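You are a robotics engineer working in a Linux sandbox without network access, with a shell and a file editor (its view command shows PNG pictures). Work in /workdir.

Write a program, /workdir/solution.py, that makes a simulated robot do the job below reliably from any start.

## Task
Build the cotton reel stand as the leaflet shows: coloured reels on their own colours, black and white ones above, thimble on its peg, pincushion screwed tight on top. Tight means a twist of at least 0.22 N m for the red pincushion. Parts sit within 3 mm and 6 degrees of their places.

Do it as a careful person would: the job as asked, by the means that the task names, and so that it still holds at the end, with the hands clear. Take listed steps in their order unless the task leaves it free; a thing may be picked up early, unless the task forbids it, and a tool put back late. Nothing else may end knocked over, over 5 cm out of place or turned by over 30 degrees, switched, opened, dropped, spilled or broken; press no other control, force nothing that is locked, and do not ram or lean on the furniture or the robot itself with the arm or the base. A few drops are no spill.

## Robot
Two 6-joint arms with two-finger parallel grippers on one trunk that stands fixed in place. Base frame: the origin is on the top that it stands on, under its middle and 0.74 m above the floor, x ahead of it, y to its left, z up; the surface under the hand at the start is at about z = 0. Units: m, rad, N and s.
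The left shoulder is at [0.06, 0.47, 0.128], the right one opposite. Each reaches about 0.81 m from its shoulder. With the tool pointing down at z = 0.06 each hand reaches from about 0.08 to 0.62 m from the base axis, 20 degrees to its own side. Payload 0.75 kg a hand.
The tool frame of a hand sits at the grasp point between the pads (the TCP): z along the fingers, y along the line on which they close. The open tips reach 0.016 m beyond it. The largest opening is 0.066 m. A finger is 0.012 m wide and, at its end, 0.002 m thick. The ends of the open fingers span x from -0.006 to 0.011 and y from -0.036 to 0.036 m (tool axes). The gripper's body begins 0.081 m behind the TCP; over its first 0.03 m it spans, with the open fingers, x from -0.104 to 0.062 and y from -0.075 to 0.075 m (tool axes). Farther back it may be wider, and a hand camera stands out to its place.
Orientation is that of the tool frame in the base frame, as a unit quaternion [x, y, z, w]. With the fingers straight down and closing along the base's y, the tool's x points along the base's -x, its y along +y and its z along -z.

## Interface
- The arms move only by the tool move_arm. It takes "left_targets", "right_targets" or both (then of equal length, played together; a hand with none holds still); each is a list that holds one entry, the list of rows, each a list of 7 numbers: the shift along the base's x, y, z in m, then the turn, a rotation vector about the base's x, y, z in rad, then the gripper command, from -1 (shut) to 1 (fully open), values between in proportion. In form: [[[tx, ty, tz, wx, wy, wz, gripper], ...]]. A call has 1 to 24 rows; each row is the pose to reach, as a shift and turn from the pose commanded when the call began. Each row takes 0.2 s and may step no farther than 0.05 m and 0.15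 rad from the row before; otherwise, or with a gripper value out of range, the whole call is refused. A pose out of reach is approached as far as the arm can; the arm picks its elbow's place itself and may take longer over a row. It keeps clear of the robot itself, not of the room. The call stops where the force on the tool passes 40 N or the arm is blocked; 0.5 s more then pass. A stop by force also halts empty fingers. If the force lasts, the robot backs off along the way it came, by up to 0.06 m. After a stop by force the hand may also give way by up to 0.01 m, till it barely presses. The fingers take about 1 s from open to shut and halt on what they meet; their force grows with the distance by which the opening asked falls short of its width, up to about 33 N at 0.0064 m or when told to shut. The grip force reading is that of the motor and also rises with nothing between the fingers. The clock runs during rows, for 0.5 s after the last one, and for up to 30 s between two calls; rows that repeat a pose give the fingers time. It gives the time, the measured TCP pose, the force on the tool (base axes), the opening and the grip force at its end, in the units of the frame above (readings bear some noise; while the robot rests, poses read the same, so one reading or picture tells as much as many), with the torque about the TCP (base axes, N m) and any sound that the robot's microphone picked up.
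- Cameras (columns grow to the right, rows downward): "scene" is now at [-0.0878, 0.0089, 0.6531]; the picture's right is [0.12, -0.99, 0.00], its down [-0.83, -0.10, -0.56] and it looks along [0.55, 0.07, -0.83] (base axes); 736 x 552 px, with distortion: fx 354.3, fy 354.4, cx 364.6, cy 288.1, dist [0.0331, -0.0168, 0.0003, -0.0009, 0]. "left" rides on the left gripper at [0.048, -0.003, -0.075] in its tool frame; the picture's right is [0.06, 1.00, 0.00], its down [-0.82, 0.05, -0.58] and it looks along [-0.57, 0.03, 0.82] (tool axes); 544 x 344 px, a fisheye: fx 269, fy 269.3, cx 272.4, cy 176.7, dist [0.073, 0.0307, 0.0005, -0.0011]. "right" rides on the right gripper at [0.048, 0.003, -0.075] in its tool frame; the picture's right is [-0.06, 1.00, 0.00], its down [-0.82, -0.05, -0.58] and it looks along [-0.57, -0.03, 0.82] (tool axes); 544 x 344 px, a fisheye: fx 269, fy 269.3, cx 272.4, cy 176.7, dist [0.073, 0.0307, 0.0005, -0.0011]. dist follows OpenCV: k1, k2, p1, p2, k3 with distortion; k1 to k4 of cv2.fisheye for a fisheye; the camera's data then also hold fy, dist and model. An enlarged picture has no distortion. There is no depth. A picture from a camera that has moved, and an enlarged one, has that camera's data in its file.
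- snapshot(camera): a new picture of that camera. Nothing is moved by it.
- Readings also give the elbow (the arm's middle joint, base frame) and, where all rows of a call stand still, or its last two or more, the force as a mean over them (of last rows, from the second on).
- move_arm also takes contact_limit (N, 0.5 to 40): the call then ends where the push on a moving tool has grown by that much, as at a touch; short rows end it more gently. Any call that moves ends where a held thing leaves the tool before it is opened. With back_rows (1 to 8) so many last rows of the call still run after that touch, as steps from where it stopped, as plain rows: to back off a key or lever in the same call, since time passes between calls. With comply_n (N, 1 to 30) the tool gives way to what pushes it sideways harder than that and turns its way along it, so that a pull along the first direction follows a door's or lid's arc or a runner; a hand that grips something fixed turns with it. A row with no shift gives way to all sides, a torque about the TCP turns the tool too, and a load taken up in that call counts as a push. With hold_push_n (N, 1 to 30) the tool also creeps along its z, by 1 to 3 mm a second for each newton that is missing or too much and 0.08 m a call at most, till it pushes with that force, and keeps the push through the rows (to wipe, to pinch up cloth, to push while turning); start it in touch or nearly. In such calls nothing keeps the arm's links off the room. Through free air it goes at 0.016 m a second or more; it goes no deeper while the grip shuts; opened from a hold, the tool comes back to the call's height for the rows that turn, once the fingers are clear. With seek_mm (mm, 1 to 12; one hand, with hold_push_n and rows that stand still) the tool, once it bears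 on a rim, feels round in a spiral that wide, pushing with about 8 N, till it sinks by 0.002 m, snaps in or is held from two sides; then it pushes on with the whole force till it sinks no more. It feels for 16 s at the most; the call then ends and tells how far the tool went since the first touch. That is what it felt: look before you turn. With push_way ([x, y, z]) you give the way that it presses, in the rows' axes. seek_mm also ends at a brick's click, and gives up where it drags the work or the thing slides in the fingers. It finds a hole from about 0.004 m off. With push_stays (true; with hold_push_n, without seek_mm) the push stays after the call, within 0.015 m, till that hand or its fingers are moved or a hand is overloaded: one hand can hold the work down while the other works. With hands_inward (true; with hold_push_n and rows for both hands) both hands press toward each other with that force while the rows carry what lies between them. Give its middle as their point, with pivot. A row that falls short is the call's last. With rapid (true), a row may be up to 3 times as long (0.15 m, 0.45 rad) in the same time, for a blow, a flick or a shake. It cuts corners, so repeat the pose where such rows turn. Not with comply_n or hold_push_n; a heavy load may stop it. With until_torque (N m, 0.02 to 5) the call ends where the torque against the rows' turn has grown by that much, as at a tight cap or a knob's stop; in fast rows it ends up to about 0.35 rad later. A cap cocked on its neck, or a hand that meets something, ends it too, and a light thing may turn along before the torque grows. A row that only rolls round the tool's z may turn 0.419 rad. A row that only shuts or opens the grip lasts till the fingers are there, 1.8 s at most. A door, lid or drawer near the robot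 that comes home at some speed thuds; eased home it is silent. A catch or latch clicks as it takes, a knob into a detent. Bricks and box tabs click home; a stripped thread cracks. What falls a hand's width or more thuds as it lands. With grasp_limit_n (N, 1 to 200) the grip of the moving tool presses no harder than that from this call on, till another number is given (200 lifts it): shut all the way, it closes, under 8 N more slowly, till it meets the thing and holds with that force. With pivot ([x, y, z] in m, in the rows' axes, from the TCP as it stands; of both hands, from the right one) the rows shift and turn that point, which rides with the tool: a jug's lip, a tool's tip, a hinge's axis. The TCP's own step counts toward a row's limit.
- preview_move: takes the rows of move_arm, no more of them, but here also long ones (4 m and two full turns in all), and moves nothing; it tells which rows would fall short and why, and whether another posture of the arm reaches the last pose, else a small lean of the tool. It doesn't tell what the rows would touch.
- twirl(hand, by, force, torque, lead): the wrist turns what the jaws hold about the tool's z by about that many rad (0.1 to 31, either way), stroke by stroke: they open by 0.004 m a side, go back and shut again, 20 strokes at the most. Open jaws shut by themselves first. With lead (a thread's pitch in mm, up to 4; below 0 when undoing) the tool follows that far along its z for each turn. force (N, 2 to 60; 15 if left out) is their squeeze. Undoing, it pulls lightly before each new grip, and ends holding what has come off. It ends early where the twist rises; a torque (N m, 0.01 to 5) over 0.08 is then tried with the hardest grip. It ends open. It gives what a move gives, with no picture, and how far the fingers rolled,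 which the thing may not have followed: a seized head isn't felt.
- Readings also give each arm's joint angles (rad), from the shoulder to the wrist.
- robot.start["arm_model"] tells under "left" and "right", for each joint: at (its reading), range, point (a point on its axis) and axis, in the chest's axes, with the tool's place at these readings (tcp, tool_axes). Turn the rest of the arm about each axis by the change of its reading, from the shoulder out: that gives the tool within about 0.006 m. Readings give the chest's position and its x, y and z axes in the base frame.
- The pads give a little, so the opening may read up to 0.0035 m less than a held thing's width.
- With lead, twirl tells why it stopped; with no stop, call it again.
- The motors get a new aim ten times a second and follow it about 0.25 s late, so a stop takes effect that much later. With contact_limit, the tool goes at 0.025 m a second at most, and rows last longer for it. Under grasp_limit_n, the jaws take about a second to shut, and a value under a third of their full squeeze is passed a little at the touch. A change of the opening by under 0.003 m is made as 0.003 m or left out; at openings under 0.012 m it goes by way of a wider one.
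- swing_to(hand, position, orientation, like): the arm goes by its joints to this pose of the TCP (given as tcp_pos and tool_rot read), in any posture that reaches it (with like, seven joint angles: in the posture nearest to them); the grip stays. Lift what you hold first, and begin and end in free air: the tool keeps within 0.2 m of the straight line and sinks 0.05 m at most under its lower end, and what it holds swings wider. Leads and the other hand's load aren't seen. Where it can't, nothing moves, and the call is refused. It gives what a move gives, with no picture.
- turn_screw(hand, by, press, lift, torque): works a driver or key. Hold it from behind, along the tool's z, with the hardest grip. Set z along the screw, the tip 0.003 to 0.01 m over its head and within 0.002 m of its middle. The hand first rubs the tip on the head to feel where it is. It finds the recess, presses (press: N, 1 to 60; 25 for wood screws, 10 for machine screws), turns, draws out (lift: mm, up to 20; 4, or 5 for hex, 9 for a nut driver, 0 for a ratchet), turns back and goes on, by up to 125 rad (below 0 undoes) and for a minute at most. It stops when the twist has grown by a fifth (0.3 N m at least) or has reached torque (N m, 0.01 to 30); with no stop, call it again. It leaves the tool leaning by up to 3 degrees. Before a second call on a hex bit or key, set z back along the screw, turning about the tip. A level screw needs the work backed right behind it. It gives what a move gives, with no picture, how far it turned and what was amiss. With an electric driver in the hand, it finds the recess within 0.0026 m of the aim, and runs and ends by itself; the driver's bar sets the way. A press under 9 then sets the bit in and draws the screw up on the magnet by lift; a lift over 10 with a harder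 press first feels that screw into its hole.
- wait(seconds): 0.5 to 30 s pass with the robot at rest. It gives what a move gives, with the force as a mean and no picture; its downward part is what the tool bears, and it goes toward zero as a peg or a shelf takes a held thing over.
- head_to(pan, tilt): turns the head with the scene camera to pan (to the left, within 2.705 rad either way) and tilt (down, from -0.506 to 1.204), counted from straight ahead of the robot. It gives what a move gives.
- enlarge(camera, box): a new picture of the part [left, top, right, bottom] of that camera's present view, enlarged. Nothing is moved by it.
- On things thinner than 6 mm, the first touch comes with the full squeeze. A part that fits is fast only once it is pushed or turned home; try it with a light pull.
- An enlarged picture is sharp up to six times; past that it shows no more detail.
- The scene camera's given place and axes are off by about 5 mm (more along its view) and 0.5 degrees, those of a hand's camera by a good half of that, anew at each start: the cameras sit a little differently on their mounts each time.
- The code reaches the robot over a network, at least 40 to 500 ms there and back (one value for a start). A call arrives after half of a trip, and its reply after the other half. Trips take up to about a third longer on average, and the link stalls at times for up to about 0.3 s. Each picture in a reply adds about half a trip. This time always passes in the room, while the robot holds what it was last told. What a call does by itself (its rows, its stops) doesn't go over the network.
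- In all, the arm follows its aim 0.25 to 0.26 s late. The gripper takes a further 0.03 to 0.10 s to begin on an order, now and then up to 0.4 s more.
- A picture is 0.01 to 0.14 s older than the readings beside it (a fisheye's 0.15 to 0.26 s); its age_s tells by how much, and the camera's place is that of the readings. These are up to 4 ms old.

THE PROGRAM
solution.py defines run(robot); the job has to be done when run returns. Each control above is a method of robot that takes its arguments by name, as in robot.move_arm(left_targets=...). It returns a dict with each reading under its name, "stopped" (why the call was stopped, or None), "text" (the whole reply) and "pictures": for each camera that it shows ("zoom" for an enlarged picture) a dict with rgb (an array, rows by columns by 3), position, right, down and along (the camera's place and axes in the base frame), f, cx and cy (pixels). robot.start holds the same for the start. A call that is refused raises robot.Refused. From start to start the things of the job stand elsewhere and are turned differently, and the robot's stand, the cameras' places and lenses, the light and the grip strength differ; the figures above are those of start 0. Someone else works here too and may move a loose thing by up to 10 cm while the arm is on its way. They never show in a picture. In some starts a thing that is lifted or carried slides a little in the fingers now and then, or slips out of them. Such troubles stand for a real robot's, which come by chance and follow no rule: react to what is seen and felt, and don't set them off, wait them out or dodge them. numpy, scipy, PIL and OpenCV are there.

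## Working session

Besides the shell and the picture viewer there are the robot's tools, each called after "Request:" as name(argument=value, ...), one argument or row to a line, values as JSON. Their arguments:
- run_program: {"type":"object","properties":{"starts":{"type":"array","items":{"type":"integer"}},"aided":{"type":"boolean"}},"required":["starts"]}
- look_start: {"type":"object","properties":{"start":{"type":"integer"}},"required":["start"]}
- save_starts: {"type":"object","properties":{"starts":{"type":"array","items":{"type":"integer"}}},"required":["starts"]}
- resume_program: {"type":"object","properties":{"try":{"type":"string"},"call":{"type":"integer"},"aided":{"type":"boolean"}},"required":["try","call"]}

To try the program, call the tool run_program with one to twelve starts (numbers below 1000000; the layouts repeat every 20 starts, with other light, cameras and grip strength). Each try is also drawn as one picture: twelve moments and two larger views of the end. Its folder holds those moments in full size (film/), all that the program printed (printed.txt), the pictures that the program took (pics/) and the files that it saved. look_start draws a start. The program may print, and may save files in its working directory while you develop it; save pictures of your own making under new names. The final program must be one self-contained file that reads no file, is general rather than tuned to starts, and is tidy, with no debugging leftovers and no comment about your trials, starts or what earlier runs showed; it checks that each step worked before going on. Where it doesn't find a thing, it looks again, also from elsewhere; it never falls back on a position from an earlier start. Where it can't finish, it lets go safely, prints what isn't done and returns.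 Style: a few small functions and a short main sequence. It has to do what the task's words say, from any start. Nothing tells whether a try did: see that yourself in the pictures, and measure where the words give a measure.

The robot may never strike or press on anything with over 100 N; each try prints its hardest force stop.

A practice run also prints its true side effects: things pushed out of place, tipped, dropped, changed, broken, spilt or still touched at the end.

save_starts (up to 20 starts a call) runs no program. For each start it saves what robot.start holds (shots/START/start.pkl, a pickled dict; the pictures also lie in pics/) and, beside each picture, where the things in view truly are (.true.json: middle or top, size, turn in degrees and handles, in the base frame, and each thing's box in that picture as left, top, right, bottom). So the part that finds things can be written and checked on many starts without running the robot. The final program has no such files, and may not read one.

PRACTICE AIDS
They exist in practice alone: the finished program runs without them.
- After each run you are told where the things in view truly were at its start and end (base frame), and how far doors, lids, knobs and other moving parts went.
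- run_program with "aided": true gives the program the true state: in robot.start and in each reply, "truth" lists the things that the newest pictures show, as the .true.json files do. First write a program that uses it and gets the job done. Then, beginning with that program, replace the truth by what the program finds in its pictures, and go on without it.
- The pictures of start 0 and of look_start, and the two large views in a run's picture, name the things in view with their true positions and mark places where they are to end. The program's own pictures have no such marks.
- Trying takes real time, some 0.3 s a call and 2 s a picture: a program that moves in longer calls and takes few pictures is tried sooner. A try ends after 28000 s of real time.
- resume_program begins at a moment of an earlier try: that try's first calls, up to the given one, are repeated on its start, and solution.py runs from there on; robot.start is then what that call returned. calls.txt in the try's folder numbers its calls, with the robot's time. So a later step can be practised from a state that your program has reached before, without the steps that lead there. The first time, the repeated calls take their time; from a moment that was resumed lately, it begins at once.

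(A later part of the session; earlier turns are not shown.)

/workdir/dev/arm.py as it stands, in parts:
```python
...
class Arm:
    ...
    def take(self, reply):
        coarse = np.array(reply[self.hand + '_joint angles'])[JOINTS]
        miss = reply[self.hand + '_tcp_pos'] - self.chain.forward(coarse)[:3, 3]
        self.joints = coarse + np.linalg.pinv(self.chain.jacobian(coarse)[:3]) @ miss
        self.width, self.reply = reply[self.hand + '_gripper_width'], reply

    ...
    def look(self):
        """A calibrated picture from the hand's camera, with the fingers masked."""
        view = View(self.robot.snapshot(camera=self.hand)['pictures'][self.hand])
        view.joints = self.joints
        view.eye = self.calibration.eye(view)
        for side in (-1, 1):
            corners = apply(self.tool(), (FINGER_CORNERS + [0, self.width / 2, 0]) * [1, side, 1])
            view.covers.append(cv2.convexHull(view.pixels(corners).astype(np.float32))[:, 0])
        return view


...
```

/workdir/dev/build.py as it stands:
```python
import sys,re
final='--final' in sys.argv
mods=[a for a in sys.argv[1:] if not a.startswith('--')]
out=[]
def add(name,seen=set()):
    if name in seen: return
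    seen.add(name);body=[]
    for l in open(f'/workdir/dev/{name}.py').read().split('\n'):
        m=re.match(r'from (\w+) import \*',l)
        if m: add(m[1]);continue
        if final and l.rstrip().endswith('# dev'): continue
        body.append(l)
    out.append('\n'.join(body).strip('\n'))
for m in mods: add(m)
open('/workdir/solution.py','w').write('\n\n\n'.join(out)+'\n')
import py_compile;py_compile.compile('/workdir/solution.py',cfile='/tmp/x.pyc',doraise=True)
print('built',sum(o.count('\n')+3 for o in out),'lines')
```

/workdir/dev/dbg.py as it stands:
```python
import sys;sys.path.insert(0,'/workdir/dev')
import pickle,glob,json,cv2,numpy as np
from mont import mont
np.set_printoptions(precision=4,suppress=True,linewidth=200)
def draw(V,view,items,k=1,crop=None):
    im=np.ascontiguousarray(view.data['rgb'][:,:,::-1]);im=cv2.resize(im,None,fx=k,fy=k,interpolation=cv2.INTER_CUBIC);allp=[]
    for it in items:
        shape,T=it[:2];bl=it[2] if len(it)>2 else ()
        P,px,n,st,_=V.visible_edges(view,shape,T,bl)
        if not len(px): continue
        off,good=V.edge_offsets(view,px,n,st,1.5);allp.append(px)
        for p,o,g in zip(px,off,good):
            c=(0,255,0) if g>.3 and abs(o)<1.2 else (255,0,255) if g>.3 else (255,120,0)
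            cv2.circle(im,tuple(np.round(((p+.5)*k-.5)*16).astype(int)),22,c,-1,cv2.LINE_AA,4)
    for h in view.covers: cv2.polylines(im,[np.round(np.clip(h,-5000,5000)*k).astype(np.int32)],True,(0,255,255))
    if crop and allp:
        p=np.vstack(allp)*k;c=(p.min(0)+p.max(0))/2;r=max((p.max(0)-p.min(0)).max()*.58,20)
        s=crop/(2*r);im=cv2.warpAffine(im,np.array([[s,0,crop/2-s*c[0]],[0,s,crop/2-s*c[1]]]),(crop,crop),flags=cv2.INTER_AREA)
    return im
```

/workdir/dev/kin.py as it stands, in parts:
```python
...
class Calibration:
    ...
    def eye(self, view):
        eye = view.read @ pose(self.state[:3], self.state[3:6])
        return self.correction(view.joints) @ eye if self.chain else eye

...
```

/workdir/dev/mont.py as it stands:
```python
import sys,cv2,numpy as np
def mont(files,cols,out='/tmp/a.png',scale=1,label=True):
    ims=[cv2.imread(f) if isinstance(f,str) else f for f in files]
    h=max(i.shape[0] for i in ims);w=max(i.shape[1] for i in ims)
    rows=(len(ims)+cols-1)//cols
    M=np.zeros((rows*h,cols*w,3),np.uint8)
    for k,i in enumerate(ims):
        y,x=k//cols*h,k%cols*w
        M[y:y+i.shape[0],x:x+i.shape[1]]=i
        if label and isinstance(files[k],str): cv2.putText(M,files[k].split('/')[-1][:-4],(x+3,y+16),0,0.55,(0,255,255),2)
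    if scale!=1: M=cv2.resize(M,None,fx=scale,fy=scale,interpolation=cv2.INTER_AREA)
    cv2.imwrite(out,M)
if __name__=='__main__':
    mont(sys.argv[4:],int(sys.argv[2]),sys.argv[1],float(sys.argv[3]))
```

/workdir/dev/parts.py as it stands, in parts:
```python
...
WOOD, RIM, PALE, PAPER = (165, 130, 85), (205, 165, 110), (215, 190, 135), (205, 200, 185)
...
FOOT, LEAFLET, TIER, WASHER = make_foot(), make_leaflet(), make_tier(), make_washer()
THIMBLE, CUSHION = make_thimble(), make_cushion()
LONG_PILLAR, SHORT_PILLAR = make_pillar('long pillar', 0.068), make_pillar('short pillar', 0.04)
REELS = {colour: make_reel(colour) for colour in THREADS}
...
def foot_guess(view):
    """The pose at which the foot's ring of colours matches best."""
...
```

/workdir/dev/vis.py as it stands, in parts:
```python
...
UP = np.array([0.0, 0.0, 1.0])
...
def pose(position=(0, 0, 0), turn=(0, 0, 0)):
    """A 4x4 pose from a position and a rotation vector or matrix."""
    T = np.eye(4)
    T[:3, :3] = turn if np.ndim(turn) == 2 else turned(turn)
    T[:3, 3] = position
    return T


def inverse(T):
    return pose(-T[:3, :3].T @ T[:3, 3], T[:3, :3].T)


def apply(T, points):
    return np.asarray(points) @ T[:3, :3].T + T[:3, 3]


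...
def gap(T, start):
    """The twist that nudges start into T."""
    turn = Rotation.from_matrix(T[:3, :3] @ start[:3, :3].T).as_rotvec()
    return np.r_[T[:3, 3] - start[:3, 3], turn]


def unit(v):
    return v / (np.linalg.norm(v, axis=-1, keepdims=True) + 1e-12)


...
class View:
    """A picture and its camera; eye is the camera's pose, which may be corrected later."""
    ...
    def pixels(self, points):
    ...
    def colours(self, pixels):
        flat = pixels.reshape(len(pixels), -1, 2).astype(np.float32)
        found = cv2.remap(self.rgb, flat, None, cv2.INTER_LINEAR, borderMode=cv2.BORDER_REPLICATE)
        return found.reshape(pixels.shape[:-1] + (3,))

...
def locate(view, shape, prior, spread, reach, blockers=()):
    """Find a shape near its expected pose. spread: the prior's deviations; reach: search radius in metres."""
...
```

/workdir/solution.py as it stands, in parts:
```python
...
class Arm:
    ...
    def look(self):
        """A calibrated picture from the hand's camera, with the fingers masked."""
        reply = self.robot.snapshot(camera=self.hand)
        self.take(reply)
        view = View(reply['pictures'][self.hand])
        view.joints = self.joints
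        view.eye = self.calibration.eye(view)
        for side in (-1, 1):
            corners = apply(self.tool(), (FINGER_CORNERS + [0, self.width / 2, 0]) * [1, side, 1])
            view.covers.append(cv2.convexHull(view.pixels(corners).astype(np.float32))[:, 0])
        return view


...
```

Request:
run_program(
  starts=[0,1,2,3,4,5,6,7,8,9],
)

```text
start 0: the program ran to its end; ended at 13 s after 17 calls; force stops 0; side effects: none; picture: runs/007_start0/film.png
truly, at the start (base frame, m): reel stand foot middle [0.391, 0.033, 0.087], turned -102.0 degrees; red cotton reel middle [0.508, 0.268, 0.021], turned 13.0 degrees; orange cotton reel middle [0.145, -0.08, 0.021], turned -51.0 degrees; yellow cotton reel middle [0.291, 0.26, 0.021], turned -156.0 degrees; green cotton reel middle [0.289, 0.413, 0.021], turned -131.0 degrees; teal cotton reel middle [0.358, -0.214, 0.021], turned -87.0 degrees; blue cotton reel middle [0.463, 0.389, 0.021], turned 77.0 degrees; purple cotton reel middle [0.366, 0.406, 0.021], turned -116.0 degrees; pink cotton reel middle [0.202, 0.334, 0.021], turned -28.0 degrees; white cotton reel middle [0.407, -0.233, 0.021], turned -88.0 degrees; black cotton reel middle [0.371, 0.342, 0.021], turned -131.0 degrees; white cotton reel middle [0.149, 0.254, 0.021], turned -8.0 degrees; black cotton reel middle [0.626, 0.316, 0.021], turned 108.0 degrees; silver thimble middle [0.457, 0.258, 0.012], turned 74.0 degrees; long turned pillar middle [0.466, -0.192, 0.034], turned -172.0 degrees; round tier middle [0.159, -0.286, 0.02], turned -8.0 degrees
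truly, at the end (base frame, m): reel stand foot middle [0.391, 0.033, 0.087], turned -102.0 degrees; red cotton reel middle [0.508, 0.268, 0.021], turned 13.0 degrees; orange cotton reel middle [0.145, -0.08, 0.021], turned -51.0 degrees; yellow cotton reel middle [0.291, 0.26, 0.021], turned -156.0 degrees; green cotton reel middle [0.289, 0.413, 0.021], turned -131.0 degrees; teal cotton reel middle [0.358, -0.214, 0.021], turned -87.0 degrees; blue cotton reel middle [0.463, 0.389, 0.021], turned 77.0 degrees; purple cotton reel middle [0.366, 0.406, 0.021], turned -116.0 degrees; pink cotton reel middle [0.202, 0.334, 0.021], turned -28.0 degrees; white cotton reel middle [0.407, -0.233, 0.021], turned -88.0 degrees; black cotton reel middle [0.371, 0.342, 0.021], turned -131.0 degrees; white cotton reel middle [0.149, 0.254, 0.021], turned -8.0 degrees; black cotton reel middle [0.626, 0.316, 0.021], turned 108.0 degrees; silver thimble middle [0.457, 0.258, 0.012], turned 74.0 degrees; long turned pillar middle [0.466, -0.192, 0.034], turned -172.0 degrees; round tier middle [0.159, -0.286, 0.02], turned -8.0 degrees
False

start 1: the program ran to its end; ended at 13 s after 17 calls; force stops 0; side effects: none; picture: runs/007_start1/film.png
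truly, at the start (base frame, m): reel stand foot middle [0.311, -0.041, 0.087], turned -87.0 degrees; red cotton reel middle [0.086, 0.125, 0.021], turned -49.0 degrees; orange cotton reel middle [0.384, -0.37, 0.021], turned 165.0 degrees; yellow cotton reel middle [0.14, -0.023, 0.021], turned -56.0 degrees; green cotton reel middle [0.116, 0.2, 0.021], turned -12.0 degrees; teal cotton reel middle [0.434, -0.217, 0.021], turned -78.0 degrees; blue cotton reel middle [0.479, -0.099, 0.021], turned -42.0 degrees; purple cotton reel middle [0.328, 0.262, 0.021], turned 74.0 degrees; pink cotton reel middle [0.334, 0.156, 0.021], turned 26.0 degrees; white cotton reel middle [0.395, -0.282, 0.021], turned 136.0 degrees; black cotton reel middle [0.148, 0.053, 0.021], turned -64.0 degrees; white cotton reel middle [0.188, 0.28, 0.021], turned 18.0 degrees; black cotton reel middle [0.442, 0.228, 0.021], turned -167.0 degrees; silver thimble middle [0.194, 0.233, 0.012], turned 12.0 degrees; long turned pillar middle [0.477, 0.056, 0.034], turned -179.0 degrees; round tier middle [0.2, -0.32, 0.02], turned 22.0 degrees
truly, at the end (base frame, m): reel stand foot middle [0.311, -0.041, 0.087], turned -87.0 degrees; red cotton reel middle [0.086, 0.125, 0.021], turned -49.0 degrees; orange cotton reel middle [0.384, -0.37, 0.021], turned 165.0 degrees; yellow cotton reel middle [0.14, -0.023, 0.021], turned -56.0 degrees; green cotton reel middle [0.116, 0.2, 0.021], turned -12.0 degrees; teal cotton reel middle [0.434, -0.217, 0.021], turned -78.0 degrees; blue cotton reel middle [0.479, -0.099, 0.021], turned -42.0 degrees; purple cotton reel middle [0.328, 0.262, 0.021], turned 74.0 degrees; pink cotton reel middle [0.334, 0.156, 0.021], turned 26.0 degrees; white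 cotton reel middle [0.395, -0.282, 0.021], turned 136.0 degrees; black cotton reel middle [0.148, 0.053, 0.021], turned -64.0 degrees; white cotton reel middle [0.188, 0.28, 0.021], turned 18.0 degrees; black cotton reel middle [0.442, 0.228, 0.021], turned -167.0 degrees; silver thimble middle [0.194, 0.233, 0.012], turned 12.0 degrees; long turned pillar middle [0.477, 0.056, 0.034], turned -179.0 degrees; round tier middle [0.2, -0.32, 0.02], turned 22.0 degrees
False

start 2: the program ran to its end; ended at 16 s after 17 calls; force stops 0; side effects: none; picture: runs/007_start2/film.png
truly, at the start (base frame, m): reel stand foot middle [0.346, 0.005, 0.087], turned 7.0 degrees; red cotton reel middle [0.592, 0.328, 0.021], turned 7.0 degrees; orange cotton reel middle [0.127, -0.17, 0.021], turned 154.0 degrees; yellow cotton reel middle [0.49, 0.13, 0.021], turned -1.0 degrees; green cotton reel middle [0.252, 0.347, 0.021], turned -109.0 degrees; teal cotton reel middle [0.464, -0.298, 0.021], turned -110.0 degrees; blue cotton reel middle [0.199, 0.118, 0.021], turned 24.0 degrees; purple cotton reel middle [0.43, 0.311, 0.021], turned 84.0 degrees; pink cotton reel middle [0.186, 0.219, 0.021], turned -171.0 degrees; white cotton reel middle [0.523, -0.331, 0.021], turned 64.0 degrees; black cotton reel middle [0.373, 0.304, 0.021], turned -128.0 degrees; white cotton reel middle [0.417, 0.207, 0.021], turned -114.0 degrees; black cotton reel middle [0.496, -0.041, 0.021], turned -166.0 degrees; silver thimble middle [0.303, 0.266, 0.012], turned -94.0 degrees; long turned pillar middle [0.584, -0.36, 0.034], turned -15.0 degrees; round tier middle [0.319, -0.415, 0.02], turned -7.0 degrees
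truly, at the end (base frame, m): reel stand foot middle [0.346, 0.005, 0.087], turned 7.0 degrees; red cotton reel middle [0.592, 0.328, 0.021], turned 7.0 degrees; orange cotton reel middle [0.127, -0.17, 0.021], turned 154.0 degrees; yellow cotton reel middle [0.49, 0.13, 0.021], turned -1.0 degrees; green cotton reel middle [0.252, 0.347, 0.021], turned -109.0 degrees; teal cotton reel middle [0.464, -0.298, 0.021], turned -110.0 degrees; blue cotton reel middle [0.199, 0.118, 0.021], turned 24.0 degrees; purple cotton reel middle [0.43, 0.311, 0.021], turned 84.0 degrees; pink cotton reel middle [0.186, 0.219, 0.021], turned -171.0 degrees; white cotton reel middle [0.523, -0.331, 0.021], turned 64.0 degrees; black cotton reel middle [0.373, 0.304, 0.021], turned -128.0 degrees; white cotton reel middle [0.417, 0.207, 0.021], turned -114.0 degrees; black cotton reel middle [0.496, -0.041, 0.021], turned -166.0 degrees; silver thimble middle [0.303, 0.266, 0.012], turned -94.0 degrees; long turned pillar middle [0.584, -0.36, 0.034], turned -15.0 degrees; round tier middle [0.319, -0.415, 0.02], turned -7.0 degrees
False

start 3: the program ran to its end; ended at 18 s after 17 calls; force stops 0; side effects: none; picture: runs/007_start3/film.png
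truly, at the start (base frame, m): reel stand foot middle [0.306, 0.0, 0.087], turned -90.0 degrees; red cotton reel middle [0.281, 0.175, 0.021], turned -171.0 degrees; orange cotton reel middle [0.364, -0.142, 0.021], turned -3.0 degrees; yellow cotton reel middle [0.422, 0.317, 0.021], turned 108.0 degrees; green cotton reel middle [0.312, 0.374, 0.021], turned -179.0 degrees; teal cotton reel middle [0.462, -0.118, 0.021], turned -52.0 degrees; blue cotton reel middle [0.131, -0.072, 0.021], turned 144.0 degrees; purple cotton reel middle [0.237, 0.403, 0.021], turned 77.0 degrees; pink cotton reel middle [0.107, 0.165, 0.021], turned -46.0 degrees; white cotton reel middle [0.478, 0.103, 0.021], turned -116.0 degrees; black cotton reel middle [0.196, 0.131, 0.021], turned 95.0 degrees; white cotton reel middle [0.107, 0.223, 0.021], turned -172.0 degrees; black cotton reel middle [0.111, 0.328, 0.021], turned 24.0 degrees; silver thimble middle [0.383, 0.164, 0.012], turned 108.0 degrees; long turned pillar middle [0.465, -0.317, 0.034], turned 87.0 degrees; round tier middle [0.182, -0.312, 0.02], turned -94.0 degrees
truly, at the end (base frame, m): reel stand foot middle [0.306, 0.0, 0.087], turned -90.0 degrees; red cotton reel middle [0.281, 0.175, 0.021], turned -171.0 degrees; orange cotton reel middle [0.364, -0.142, 0.021], turned -3.0 degrees; yellow cotton reel middle [0.422, 0.317, 0.021], turned 108.0 degrees; green cotton reel middle [0.312, 0.374, 0.021], turned -179.0 degrees; teal cotton reel middle [0.462, -0.118, 0.021], turned -52.0 degrees; blue cotton reel middle [0.131, -0.072, 0.021], turned 144.0 degrees; purple cotton reel middle [0.237, 0.403, 0.021], turned 77.0 degrees; pink cotton reel middle [0.107, 0.165, 0.021], turned -46.0 degrees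; white cotton reel middle [0.478, 0.103, 0.021], turned -116.0 degrees; black cotton reel middle [0.196, 0.131, 0.021], turned 95.0 degrees; white cotton reel middle [0.107, 0.223, 0.021], turned -172.0 degrees; black cotton reel middle [0.111, 0.328, 0.021], turned 24.0 degrees; silver thimble middle [0.383, 0.164, 0.012], turned 108.0 degrees; long turned pillar middle [0.465, -0.317, 0.034], turned 87.0 degrees; round tier middle [0.182, -0.312, 0.02], turned -94.0 degrees
False

start 4: the program ran to its end; ended at 16 s after 17 calls; force stops 0; side effects: none; picture: runs/007_start4/film.png
truly, at the start (base frame, m): reel stand foot middle [0.368, -0.047, 0.087], turned -90.0 degrees; red cotton reel middle [0.408, 0.15, 0.021], turned -19.0 degrees; orange cotton reel middle [0.41, -0.31, 0.021], turned 127.0 degrees; yellow cotton reel middle [0.178, -0.207, 0.021], turned -26.0 degrees; green cotton reel middle [0.324, 0.261, 0.021], turned -42.0 degrees; teal cotton reel middle [0.522, -0.113, 0.021], turned -10.0 degrees; blue cotton reel middle [0.102, 0.178, 0.021], turned -111.0 degrees; purple cotton reel middle [0.096, 0.07, 0.021], turned 169.0 degrees; pink cotton reel middle [0.525, 0.28, 0.021], turned 96.0 degrees; white cotton reel middle [0.418, -0.233, 0.021], turned -22.0 degrees; black cotton reel middle [0.184, 0.241, 0.021], turned 0.0 degrees; white cotton reel middle [0.265, 0.325, 0.021], turned 57.0 degrees; black cotton reel middle [0.387, 0.237, 0.021], turned -149.0 degrees; silver thimble middle [0.102, -0.005, 0.012], turned 172.0 degrees; long turned pillar middle [0.474, -0.329, 0.034], turned 154.0 degrees; round tier middle [0.278, -0.436, 0.02], turned -51.0 degrees
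truly, at the end (base frame, m): reel stand foot middle [0.368, -0.047, 0.087], turned -90.0 degrees; red cotton reel middle [0.408, 0.15, 0.021], turned -19.0 degrees; orange cotton reel middle [0.41, -0.31, 0.021], turned 127.0 degrees; yellow cotton reel middle [0.178, -0.207, 0.021], turned -26.0 degrees; green cotton reel middle [0.324, 0.261, 0.021], turned -42.0 degrees; teal cotton reel middle [0.522, -0.113, 0.021], turned -10.0 degrees; blue cotton reel middle [0.102, 0.178, 0.021], turned -111.0 degrees; purple cotton reel middle [0.096, 0.07, 0.021], turned 169.0 degrees; pink cotton reel middle [0.525, 0.28, 0.021], turned 96.0 degrees; white cotton reel middle [0.418, -0.233, 0.021], turned -22.0 degrees; black cotton reel middle [0.184, 0.241, 0.021], turned 0.0 degrees; white cotton reel middle [0.265, 0.325, 0.021], turned 57.0 degrees; black cotton reel middle [0.387, 0.237, 0.021], turned -149.0 degrees; silver thimble middle [0.102, -0.005, 0.012], turned 172.0 degrees; long turned pillar middle [0.474, -0.329, 0.034], turned 154.0 degrees; round tier middle [0.278, -0.436, 0.02], turned -51.0 degrees
False

start 5: the program ran to its end; ended at 13 s after 17 calls; force stops 0; side effects: none; picture: runs/007_start5/film.png
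truly, at the start (base frame, m): reel stand foot middle [0.356, 0.05, 0.087], turned -90.0 degrees; red cotton reel middle [0.511, 0.086, 0.021], turned 16.0 degrees; orange cotton reel middle [0.142, -0.124, 0.021], turned 170.0 degrees; yellow cotton reel middle [0.293, 0.428, 0.021], turned -39.0 degrees; green cotton reel middle [0.387, 0.195, 0.021], turned 128.0 degrees; teal cotton reel middle [0.41, -0.125, 0.021], turned 54.0 degrees; blue cotton reel middle [0.576, 0.395, 0.021], turned 144.0 degrees; purple cotton reel middle [0.442, 0.365, 0.021], turned 87.0 degrees; pink cotton reel middle [0.284, 0.223, 0.021], turned -69.0 degrees; white cotton reel middle [0.374, -0.35, 0.021], turned -176.0 degrees; black cotton reel middle [0.368, 0.292, 0.021], turned 132.0 degrees; white cotton reel middle [0.48, 0.224, 0.021], turned -113.0 degrees; black cotton reel middle [0.217, 0.351, 0.021], turned -68.0 degrees; silver thimble middle [0.504, 0.279, 0.012], turned -66.0 degrees; long turned pillar middle [0.094, 0.025, 0.034], turned 25.0 degrees; round tier middle [0.25, -0.251, 0.02], turned 168.0 degrees
truly, at the end (base frame, m): reel stand foot middle [0.356, 0.05, 0.087], turned -90.0 degrees; red cotton reel middle [0.511, 0.086, 0.021], turned 16.0 degrees; orange cotton reel middle [0.142, -0.124, 0.021], turned 170.0 degrees; yellow cotton reel middle [0.293, 0.428, 0.021], turned -39.0 degrees; green cotton reel middle [0.387, 0.195, 0.021], turned 128.0 degrees; teal cotton reel middle [0.41, -0.125, 0.021], turned 54.0 degrees; blue cotton reel middle [0.576, 0.395, 0.021], turned 144.0 degrees; purple cotton reel middle [0.442, 0.365, 0.021], turned 87.0 degrees; pink cotton reel middle [0.284, 0.223, 0.021], turned -69.0 degrees; white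 cotton reel middle [0.374, -0.35, 0.021], turned -176.0 degrees; black cotton reel middle [0.368, 0.292, 0.021], turned 132.0 degrees; white cotton reel middle [0.48, 0.224, 0.021], turned -113.0 degrees; black cotton reel middle [0.217, 0.351, 0.021], turned -68.0 degrees; silver thimble middle [0.504, 0.279, 0.012], turned -66.0 degrees; long turned pillar middle [0.094, 0.025, 0.034], turned 25.0 degrees; round tier middle [0.25, -0.251, 0.02], turned 168.0 degrees
False

start 6: the program ran to its end; ended at 19 s after 17 calls; force stops 0; side effects: none; picture: runs/007_start6/film.png
truly, at the start (base frame, m): reel stand foot middle [0.333, -0.024, 0.087], turned -82.0 degrees; red cotton reel middle [0.471, 0.383, 0.021], turned 108.0 degrees; orange cotton reel middle [0.1, 0.033, 0.021], turned 42.0 degrees; yellow cotton reel middle [0.062, 0.324, 0.021], turned -141.0 degrees; green cotton reel middle [0.319, 0.163, 0.021], turned 145.0 degrees; teal cotton reel middle [0.284, -0.224, 0.021], turned 22.0 degrees; blue cotton reel middle [0.115, 0.094, 0.021], turned -151.0 degrees; purple cotton reel middle [0.22, 0.268, 0.021], turned 22.0 degrees; pink cotton reel middle [0.152, 0.207, 0.021], turned -121.0 degrees; white cotton reel middle [0.365, -0.455, 0.021], turned 134.0 degrees; black cotton reel middle [0.468, 0.24, 0.021], turned 104.0 degrees; white cotton reel middle [0.282, 0.253, 0.021], turned -90.0 degrees; black cotton reel middle [0.367, 0.316, 0.021], turned -109.0 degrees; silver thimble middle [0.281, 0.307, 0.012], turned -18.0 degrees; long turned pillar middle [0.11, -0.117, 0.034], turned 166.0 degrees; round tier middle [0.093, -0.283, 0.02], turned -103.0 degrees
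truly, at the end (base frame, m): reel stand foot middle [0.333, -0.024, 0.087], turned -82.0 degrees; red cotton reel middle [0.471, 0.383, 0.021], turned 108.0 degrees; orange cotton reel middle [0.1, 0.033, 0.021], turned 42.0 degrees; yellow cotton reel middle [0.062, 0.324, 0.021], turned -141.0 degrees; green cotton reel middle [0.319, 0.163, 0.021], turned 145.0 degrees; teal cotton reel middle [0.284, -0.224, 0.021], turned 22.0 degrees; blue cotton reel middle [0.115, 0.094, 0.021], turned -151.0 degrees; purple cotton reel middle [0.22, 0.268, 0.021], turned 22.0 degrees; pink cotton reel middle [0.152, 0.207, 0.021], turned -121.0 degrees; white cotton reel middle [0.365, -0.455, 0.021], turned 134.0 degrees; black cotton reel middle [0.468, 0.24, 0.021], turned 104.0 degrees; white cotton reel middle [0.282, 0.253, 0.021], turned -90.0 degrees; black cotton reel middle [0.367, 0.316, 0.021], turned -109.0 degrees; silver thimble middle [0.281, 0.307, 0.012], turned -18.0 degrees; long turned pillar middle [0.11, -0.117, 0.034], turned 166.0 degrees; round tier middle [0.093, -0.283, 0.02], turned -103.0 degrees
False

start 7: the program ran to its end; ended at 10 s after 16 calls; force stops 0; side effects: none; picture: runs/007_start7/film.png
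truly, at the start (base frame, m): reel stand foot middle [0.273, 0.05, 0.087], turned -92.0 degrees; red cotton reel middle [0.221, 0.248, 0.021], turned -158.0 degrees; orange cotton reel middle [0.482, -0.337, 0.021], turned -90.0 degrees; yellow cotton reel middle [0.348, 0.316, 0.021], turned 137.0 degrees; green cotton reel middle [0.068, 0.136, 0.021], turned -49.0 degrees; teal cotton reel middle [0.466, -0.027, 0.021], turned 98.0 degrees; blue cotton reel middle [0.199, 0.434, 0.021], turned 49.0 degrees; purple cotton reel middle [0.45, 0.182, 0.021], turned -2.0 degrees; pink cotton reel middle [0.409, 0.338, 0.021], turned 17.0 degrees; white cotton reel middle [0.29, -0.156, 0.021], turned 69.0 degrees; black cotton reel middle [0.268, 0.44, 0.021], turned 115.0 degrees; white cotton reel middle [0.289, 0.256, 0.021], turned -96.0 degrees; black cotton reel middle [0.069, 0.203, 0.021], turned -162.0 degrees; silver thimble middle [0.48, 0.349, 0.012], turned 100.0 degrees; long turned pillar middle [0.361, -0.274, 0.034], turned -102.0 degrees; round tier middle [0.242, -0.362, 0.02], turned 112.0 degrees
truly, at the end (base frame, m): reel stand foot middle [0.273, 0.05, 0.087], turned -92.0 degrees; red cotton reel middle [0.221, 0.248, 0.021], turned -158.0 degrees; orange cotton reel middle [0.482, -0.337, 0.021], turned -90.0 degrees; yellow cotton reel middle [0.348, 0.316, 0.021], turned 137.0 degrees; green cotton reel middle [0.068, 0.136, 0.021], turned -49.0 degrees; teal cotton reel middle [0.466, -0.027, 0.021], turned 98.0 degrees; blue cotton reel middle [0.199, 0.434, 0.021], turned 49.0 degrees; purple cotton reel middle [0.45, 0.182, 0.021], turned -2.0 degrees; pink cotton reel middle [0.409, 0.338, 0.021], turned 17.0 degrees; white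 cotton reel middle [0.29, -0.156, 0.021], turned 69.0 degrees; black cotton reel middle [0.268, 0.44, 0.021], turned 115.0 degrees; white cotton reel middle [0.289, 0.256, 0.021], turned -96.0 degrees; black cotton reel middle [0.069, 0.203, 0.021], turned -162.0 degrees; silver thimble middle [0.48, 0.349, 0.012], turned 100.0 degrees; long turned pillar middle [0.361, -0.274, 0.034], turned -102.0 degrees; round tier middle [0.242, -0.362, 0.02], turned 112.0 degrees
False

start 8: the program ran to its end; ended at 12 s after 16 calls; force stops 0; side effects: none; picture: runs/007_start8/film.png
truly, at the start (base frame, m): reel stand foot middle [0.307, -0.082, 0.087], turned -91.0 degrees; red cotton reel middle [0.27, 0.239, 0.021], turned 101.0 degrees; orange cotton reel middle [0.302, -0.278, 0.021], turned -106.0 degrees; yellow cotton reel middle [0.093, 0.157, 0.021], turned 141.0 degrees; green cotton reel middle [0.02, 0.272, 0.021], turned 15.0 degrees; teal cotton reel middle [0.395, -0.239, 0.021], turned 23.0 degrees; blue cotton reel middle [0.095, 0.262, 0.021], turned -65.0 degrees; purple cotton reel middle [0.165, 0.258, 0.021], turned 23.0 degrees; pink cotton reel middle [0.352, 0.066, 0.021], turned -73.0 degrees; white cotton reel middle [0.194, -0.229, 0.021], turned 83.0 degrees; black cotton reel middle [0.09, 0.019, 0.021], turned 17.0 degrees; white cotton reel middle [0.144, 0.333, 0.021], turned 12.0 degrees; black cotton reel middle [0.187, 0.078, 0.021], turned -119.0 degrees; silver thimble middle [0.38, 0.146, 0.012], turned 136.0 degrees; long turned pillar middle [0.065, -0.223, 0.034], turned -133.0 degrees; round tier middle [0.251, -0.418, 0.02], turned 99.0 degrees
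truly, at the end (base frame, m): reel stand foot middle [0.307, -0.082, 0.087], turned -91.0 degrees; red cotton reel middle [0.27, 0.239, 0.021], turned 101.0 degrees; orange cotton reel middle [0.302, -0.278, 0.021], turned -106.0 degrees; yellow cotton reel middle [0.093, 0.157, 0.021], turned 141.0 degrees; green cotton reel middle [0.02, 0.272, 0.021], turned 15.0 degrees; teal cotton reel middle [0.395, -0.239, 0.021], turned 23.0 degrees; blue cotton reel middle [0.095, 0.262, 0.021], turned -65.0 degrees; purple cotton reel middle [0.165, 0.258, 0.021], turned 23.0 degrees; pink cotton reel middle [0.352, 0.066, 0.021], turned -73.0 degrees; white cotton reel middle [0.194, -0.229, 0.021], turned 83.0 degrees; black cotton reel middle [0.09, 0.019, 0.021], turned 17.0 degrees; white cotton reel middle [0.144, 0.333, 0.021], turned 12.0 degrees; black cotton reel middle [0.187, 0.078, 0.021], turned -119.0 degrees; silver thimble middle [0.38, 0.146, 0.012], turned 136.0 degrees; long turned pillar middle [0.065, -0.223, 0.034], turned -133.0 degrees; round tier middle [0.251, -0.418, 0.02], turned 99.0 degrees
False

start 9: the program ran to its end; ended at 10 s after 16 calls; force stops 0; side effects: none; picture: runs/007_start9/film.png
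truly, at the start (base frame, m): reel stand foot middle [0.314, -0.092, 0.087], turned -91.0 degrees; red cotton reel middle [0.242, 0.162, 0.021], turned 40.0 degrees; orange cotton reel middle [0.335, -0.268, 0.021], turned -152.0 degrees; yellow cotton reel middle [0.09, -0.135, 0.021], turned -2.0 degrees; green cotton reel middle [0.469, -0.005, 0.021], turned 158.0 degrees; teal cotton reel middle [0.244, -0.289, 0.021], turned -66.0 degrees; blue cotton reel middle [0.454, 0.218, 0.021], turned 161.0 degrees; purple cotton reel middle [0.224, 0.221, 0.021], turned -139.0 degrees; pink cotton reel middle [0.12, -0.062, 0.021], turned -125.0 degrees; white cotton reel middle [0.44, -0.356, 0.021], turned -85.0 degrees; black cotton reel middle [0.331, 0.108, 0.021], turned 162.0 degrees; white cotton reel middle [0.298, 0.258, 0.021], turned 107.0 degrees; black cotton reel middle [0.499, 0.135, 0.021], turned 91.0 degrees; silver thimble middle [0.467, -0.251, 0.012], turned -56.0 degrees; long turned pillar middle [0.472, -0.124, 0.034], turned -48.0 degrees; round tier middle [0.251, -0.41, 0.02], turned 154.0 degrees
truly, at the end (base frame, m): reel stand foot middle [0.314, -0.092, 0.087], turned -91.0 degrees; red cotton reel middle [0.242, 0.162, 0.021], turned 40.0 degrees; orange cotton reel middle [0.335, -0.268, 0.021], turned -152.0 degrees; yellow cotton reel middle [0.09, -0.135, 0.021], turned -2.0 degrees; green cotton reel middle [0.469, -0.005, 0.021], turned 158.0 degrees; teal cotton reel middle [0.244, -0.289, 0.021], turned -66.0 degrees; blue cotton reel middle [0.454, 0.218, 0.021], turned 161.0 degrees; purple cotton reel middle [0.224, 0.221, 0.021], turned -139.0 degrees; pink cotton reel middle [0.12, -0.062, 0.021], turned -125.0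 degrees; white cotton reel middle [0.44, -0.356, 0.021], turned -85.0 degrees; black cotton reel middle [0.331, 0.108, 0.021], turned 162.0 degrees; white cotton reel middle [0.298, 0.258, 0.021], turned 107.0 degrees; black cotton reel middle [0.499, 0.135, 0.021], turned 91.0 degrees; silver thimble middle [0.467, -0.251, 0.012], turned -56.0 degrees; long turned pillar middle [0.472, -0.124, 0.034], turned -48.0 degrees; round tier middle [0.251, -0.41, 0.02], turned 154.0 degrees
False
```

```bash
cd /workdir; python3 - <<'E'
s=open('dev/arm.py').read()
s=s.replace('''        reply = self.robot.snapshot(camera=self.hand)
        self.take(reply)
        view = View(reply['pictures'][self.hand])
''','''        view = View(self.robot.snapshot(camera=self.hand)['pictures'][self.hand])
''')
open('dev/arm.py','w').write(s)
E
cat > dev/survey.py <<'E'
from parts import *


# ---------------------------------------------------------------- the table from above

MAP_STEP, MAP_CORNER, MAP_SIZE = 0.0008, np.array([0.8, 0.62]), (1550, 1130)


def stitched(tiles):
    """Enlargements of one camera, merged into the picture that it would take looking straight down."""
    place = np.array(tiles[0]['position'])
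    cy, cx = (MAP_CORNER - place[:2]) / MAP_STEP
    picture = dict(position=place, right=[0, -1, 0], down=[-1, 0, 0], along=[0, 0, -1], f=place[2] / MAP_STEP,
                   cx=cx, cy=cy, rgb=np.zeros(MAP_SIZE[::-1] + (3,), np.uint8))
    corners = np.array([[0.2, -0.2, 0], [0.2, 0.2, 0], [0.5, 0.2, 0], [0.5, -0.2, 0]])
    goal = View(picture).pixels(corners).astype(np.float32)
    for tile in tiles:
        warp = cv2.getPerspectiveTransform(View(tile).pixels(corners).astype(np.float32), goal)
        cv2.warpPerspective(np.asarray(tile['rgb']), warp, MAP_SIZE, picture['rgb'], borderMode=cv2.BORDER_TRANSPARENT)
    return View(picture)
E
python3 - <<'E'
import sys;sys.path.insert(0,'/workdir/dev')
from dbg import *
from survey import *
for n in (1,4):
    st,pics,q=pickle.load(open(f'/workdir/runs/007_start{n}/log.pkl','rb'))
    v=stitched(pics[1:]);cv2.imwrite(f'/tmp/m{n}.png',v.data['rgb'][:,:,::-1])
E
```

```text
(no output)
```

View /tmp/m1.png

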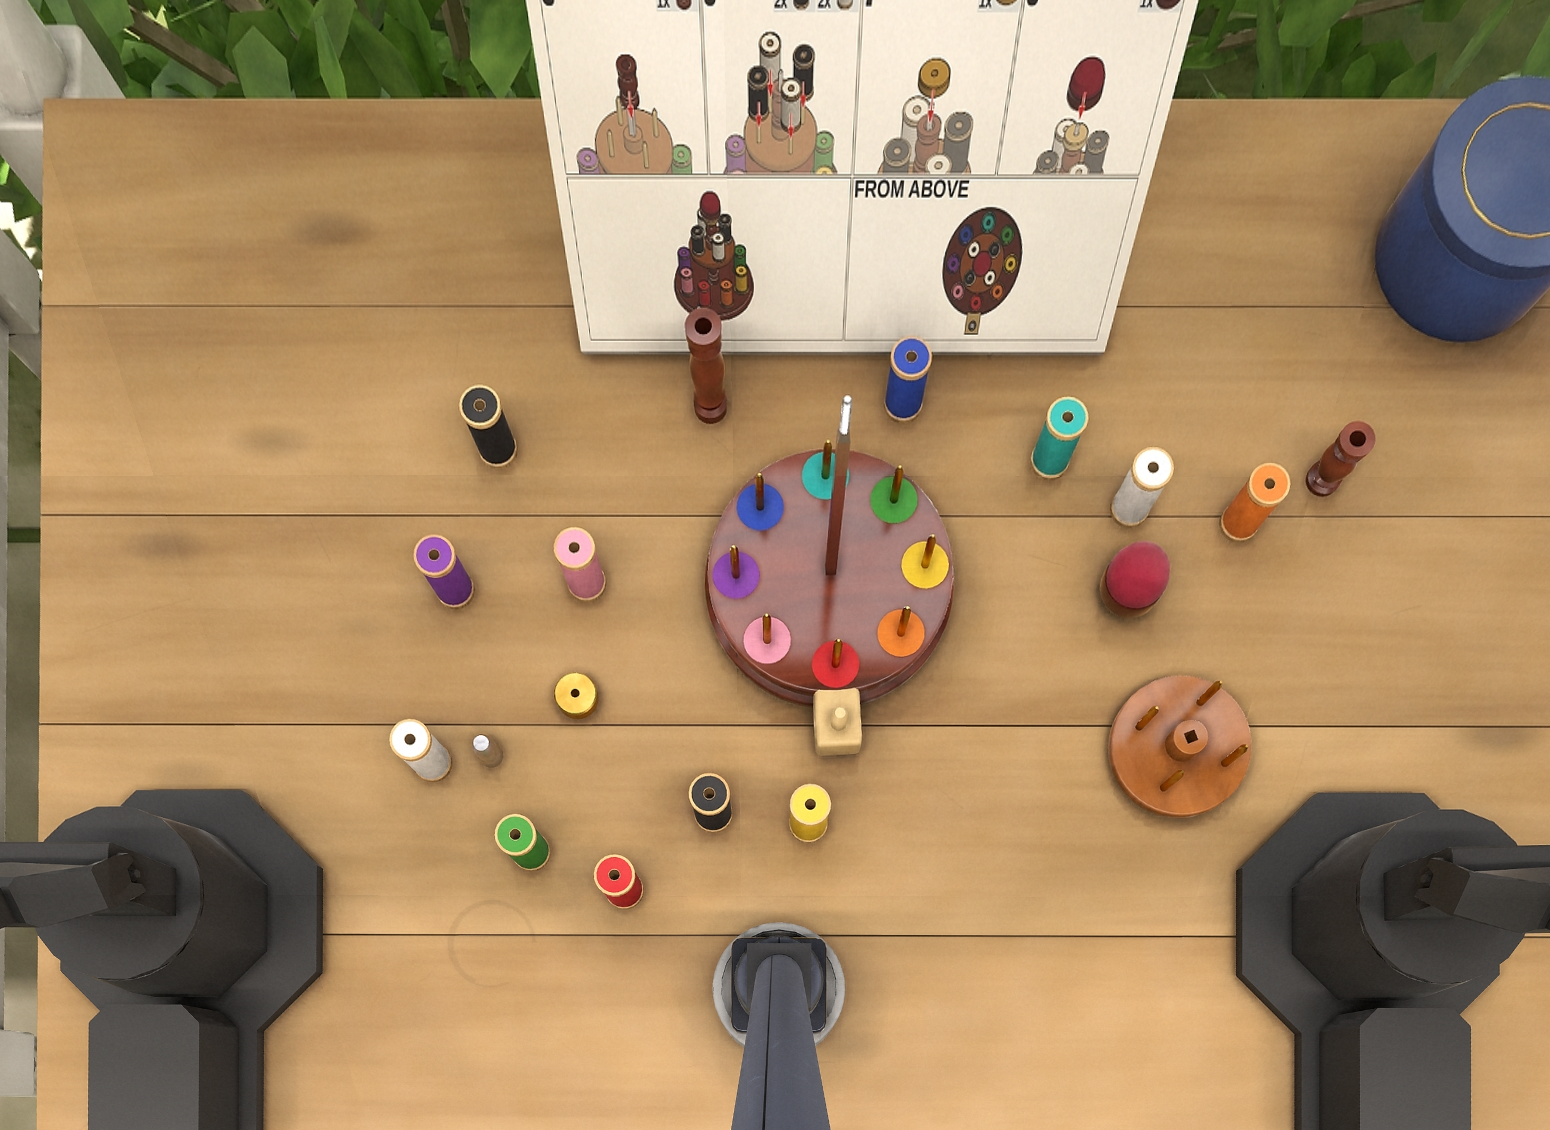

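```bash
cd /workdir; cat > dev/t_col.py <<'E'
from dbg import *
from survey import *
import time
np.set_printoptions(precision=2,suppress=True,linewidth=200)
names={'round tier':TIER,'silver thimble':THIMBLE,'long turned pillar':LONG_PILLAR,**{c+' cotton reel':k for c,k in REELS.items()}}
out={};maps={}
for n in range(10):
    st,pics,q=pickle.load(open(f'/workdir/runs/007_start{n}/log.pkl','rb'));v=stitched(pics[1:])
    tr=json.load(open(f'/workdir/shots/{n}/pics/000_scene.true.json'))['things']
    f=tr[0];y=np.radians(f['yaw']);F=pose(np.r_[np.array(f['centre'][:2])+.0195*np.array([-np.sin(y),np.cos(y)]),0],[0,0,y])
    T,s,I=locate(v,FOOT,foot_guess(v),[.01]*3+[.02,.02,.08],.012)
    v.eye=F@inverse(T)@v.eye;maps[n]=(v,F,tr)
    table=np.median(v.rgb[400:900,300:1250].reshape(-1,3),axis=0);E=[]
    for t in tr[1:]:
        k=names[t['name']]
        if 'reel' not in t['name']: continue
        P=pose([*t['centre'][:2],0]);T,s2,I=locate(v,k,P,[.004,.004,.002,.003,.003,.001],.004);E.append(gap(T,P)[:3]*1e3)
        a=np.arange(16)*np.pi/8;lab=np.median(v.colours(v.pixels(apply(T,np.c_[.009*np.cos(a),.009*np.sin(a),0*a+.042]))),axis=0)
        d=unit((v.eye[:3,3]-T[:3,3])*[1,1,0]);bod=np.median(v.colours(v.pixels(T[:3,3]+d*.015+np.linspace(.01,.03,5)[:,None]*UP)),axis=0)
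        out.setdefault(k.name,[]).append(np.r_[lab/table*WOOD,bod/table*WOOD,s2])
    print(n,'foot %.2f'%s,table,'reel err mean',np.mean(E,0),'sd',np.std(E,0))
for k,a in out.items(): print(k,np.median(a,0).round(2),np.std(a,0).round(2))
pickle.dump(maps,open('/tmp/maps.pkl','wb'))
E
python3 dev/t_col.py
```

```text
0 foot 0.82 [201.25 167.65 122.22] reel err mean [ 1.76  0.54 -0.64] sd [1.06 0.49 0.34]
1 foot 0.85 [188.55 148.01 100.67] reel err mean [ 0.57 -0.55 -0.79] sd [0.71 0.64 0.32]
2 foot 0.83 [187.15 149.13  97.74] reel err mean [ 0.88  0.46 -0.77] sd [0.4  0.72 0.28]
3 foot 0.86 [210.46 170.46 121.17] reel err mean [ 1.12  0.32 -0.78] sd [0.28 0.44 0.28]
4 foot 0.86 [180.51 149.07 100.34] reel err mean [ 0.41 -0.08 -0.94] sd [1.46 0.97 0.4 ]
5 foot 0.85 [153.12 119.37  80.3 ] reel err mean [ 1.24  0.21 -0.5 ] sd [0.45 0.44 0.38]
6 foot 0.85 [199.74 156.15 110.94] reel err mean [ 0.79  0.03 -0.7 ] sd [0.41 0.32 0.37]
7 foot 0.85 [171.07 136.25  92.15] reel err mean [ 1.37 -0.09 -0.64] sd [1.07 1.01 0.32]
8 foot 0.86 [152.43 123.92  85.89] reel err mean [ 1.02  0.38 -0.75] sd [0.42 0.75 0.36]
9 foot 0.85 [182.34 149.04 107.23] reel err mean [ 1.05  0.24 -0.75] sd [1.55 0.67 0.46]
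red reel [211.42  59.49  60.36 126.69  28.64  24.62   0.66] [ 7.2   3.94  3.69 19.81  4.41  4.88  0.04]
orange reel [222.82 132.99  63.65 143.16  70.47  25.58   0.63] [12.02  4.15  5.85 19.39 10.34  3.86  0.02]
yellow reel [223.04 195.56  63.44 137.48 104.27  24.74   0.53] [17.01 14.79 11.23 16.99 14.4   4.66  0.05]
green reel [ 81.71 156.17  68.16  41.31  79.63  27.08   0.65] [ 6.14  9.24  6.    5.46 11.51  4.87  0.02]
teal reel [ 60.27 179.76 165.14  32.14  98.56  85.     0.66] [ 5.85 14.05 13.31  3.09 12.92 12.91  0.02]
blue reel [ 67.2   90.26 176.91  34.55  45.9   87.29   0.64] [ 4.51  4.55  6.01  5.28  6.47 13.51  0.03]
purple reel [143.04  80.81 166.    77.05  38.46  81.89   0.64] [ 2.53  2.77  5.33 10.67  5.17 13.19  0.02]
pink reel [222.44 157.81 171.39 140.83  81.96  84.09   0.47] [12.6   6.72  6.27 19.68 13.28 15.71  0.02]
white reel [227.31 221.72 214.79 150.14 137.83 122.53   0.59] [17.78 17.67 19.63 19.2  17.92 17.54  0.03]
black reel [62.61 60.48 57.58 31.22 27.29 23.75  0.61] [4.25 4.52 4.38 4.52 4.3  4.26 0.03]
```

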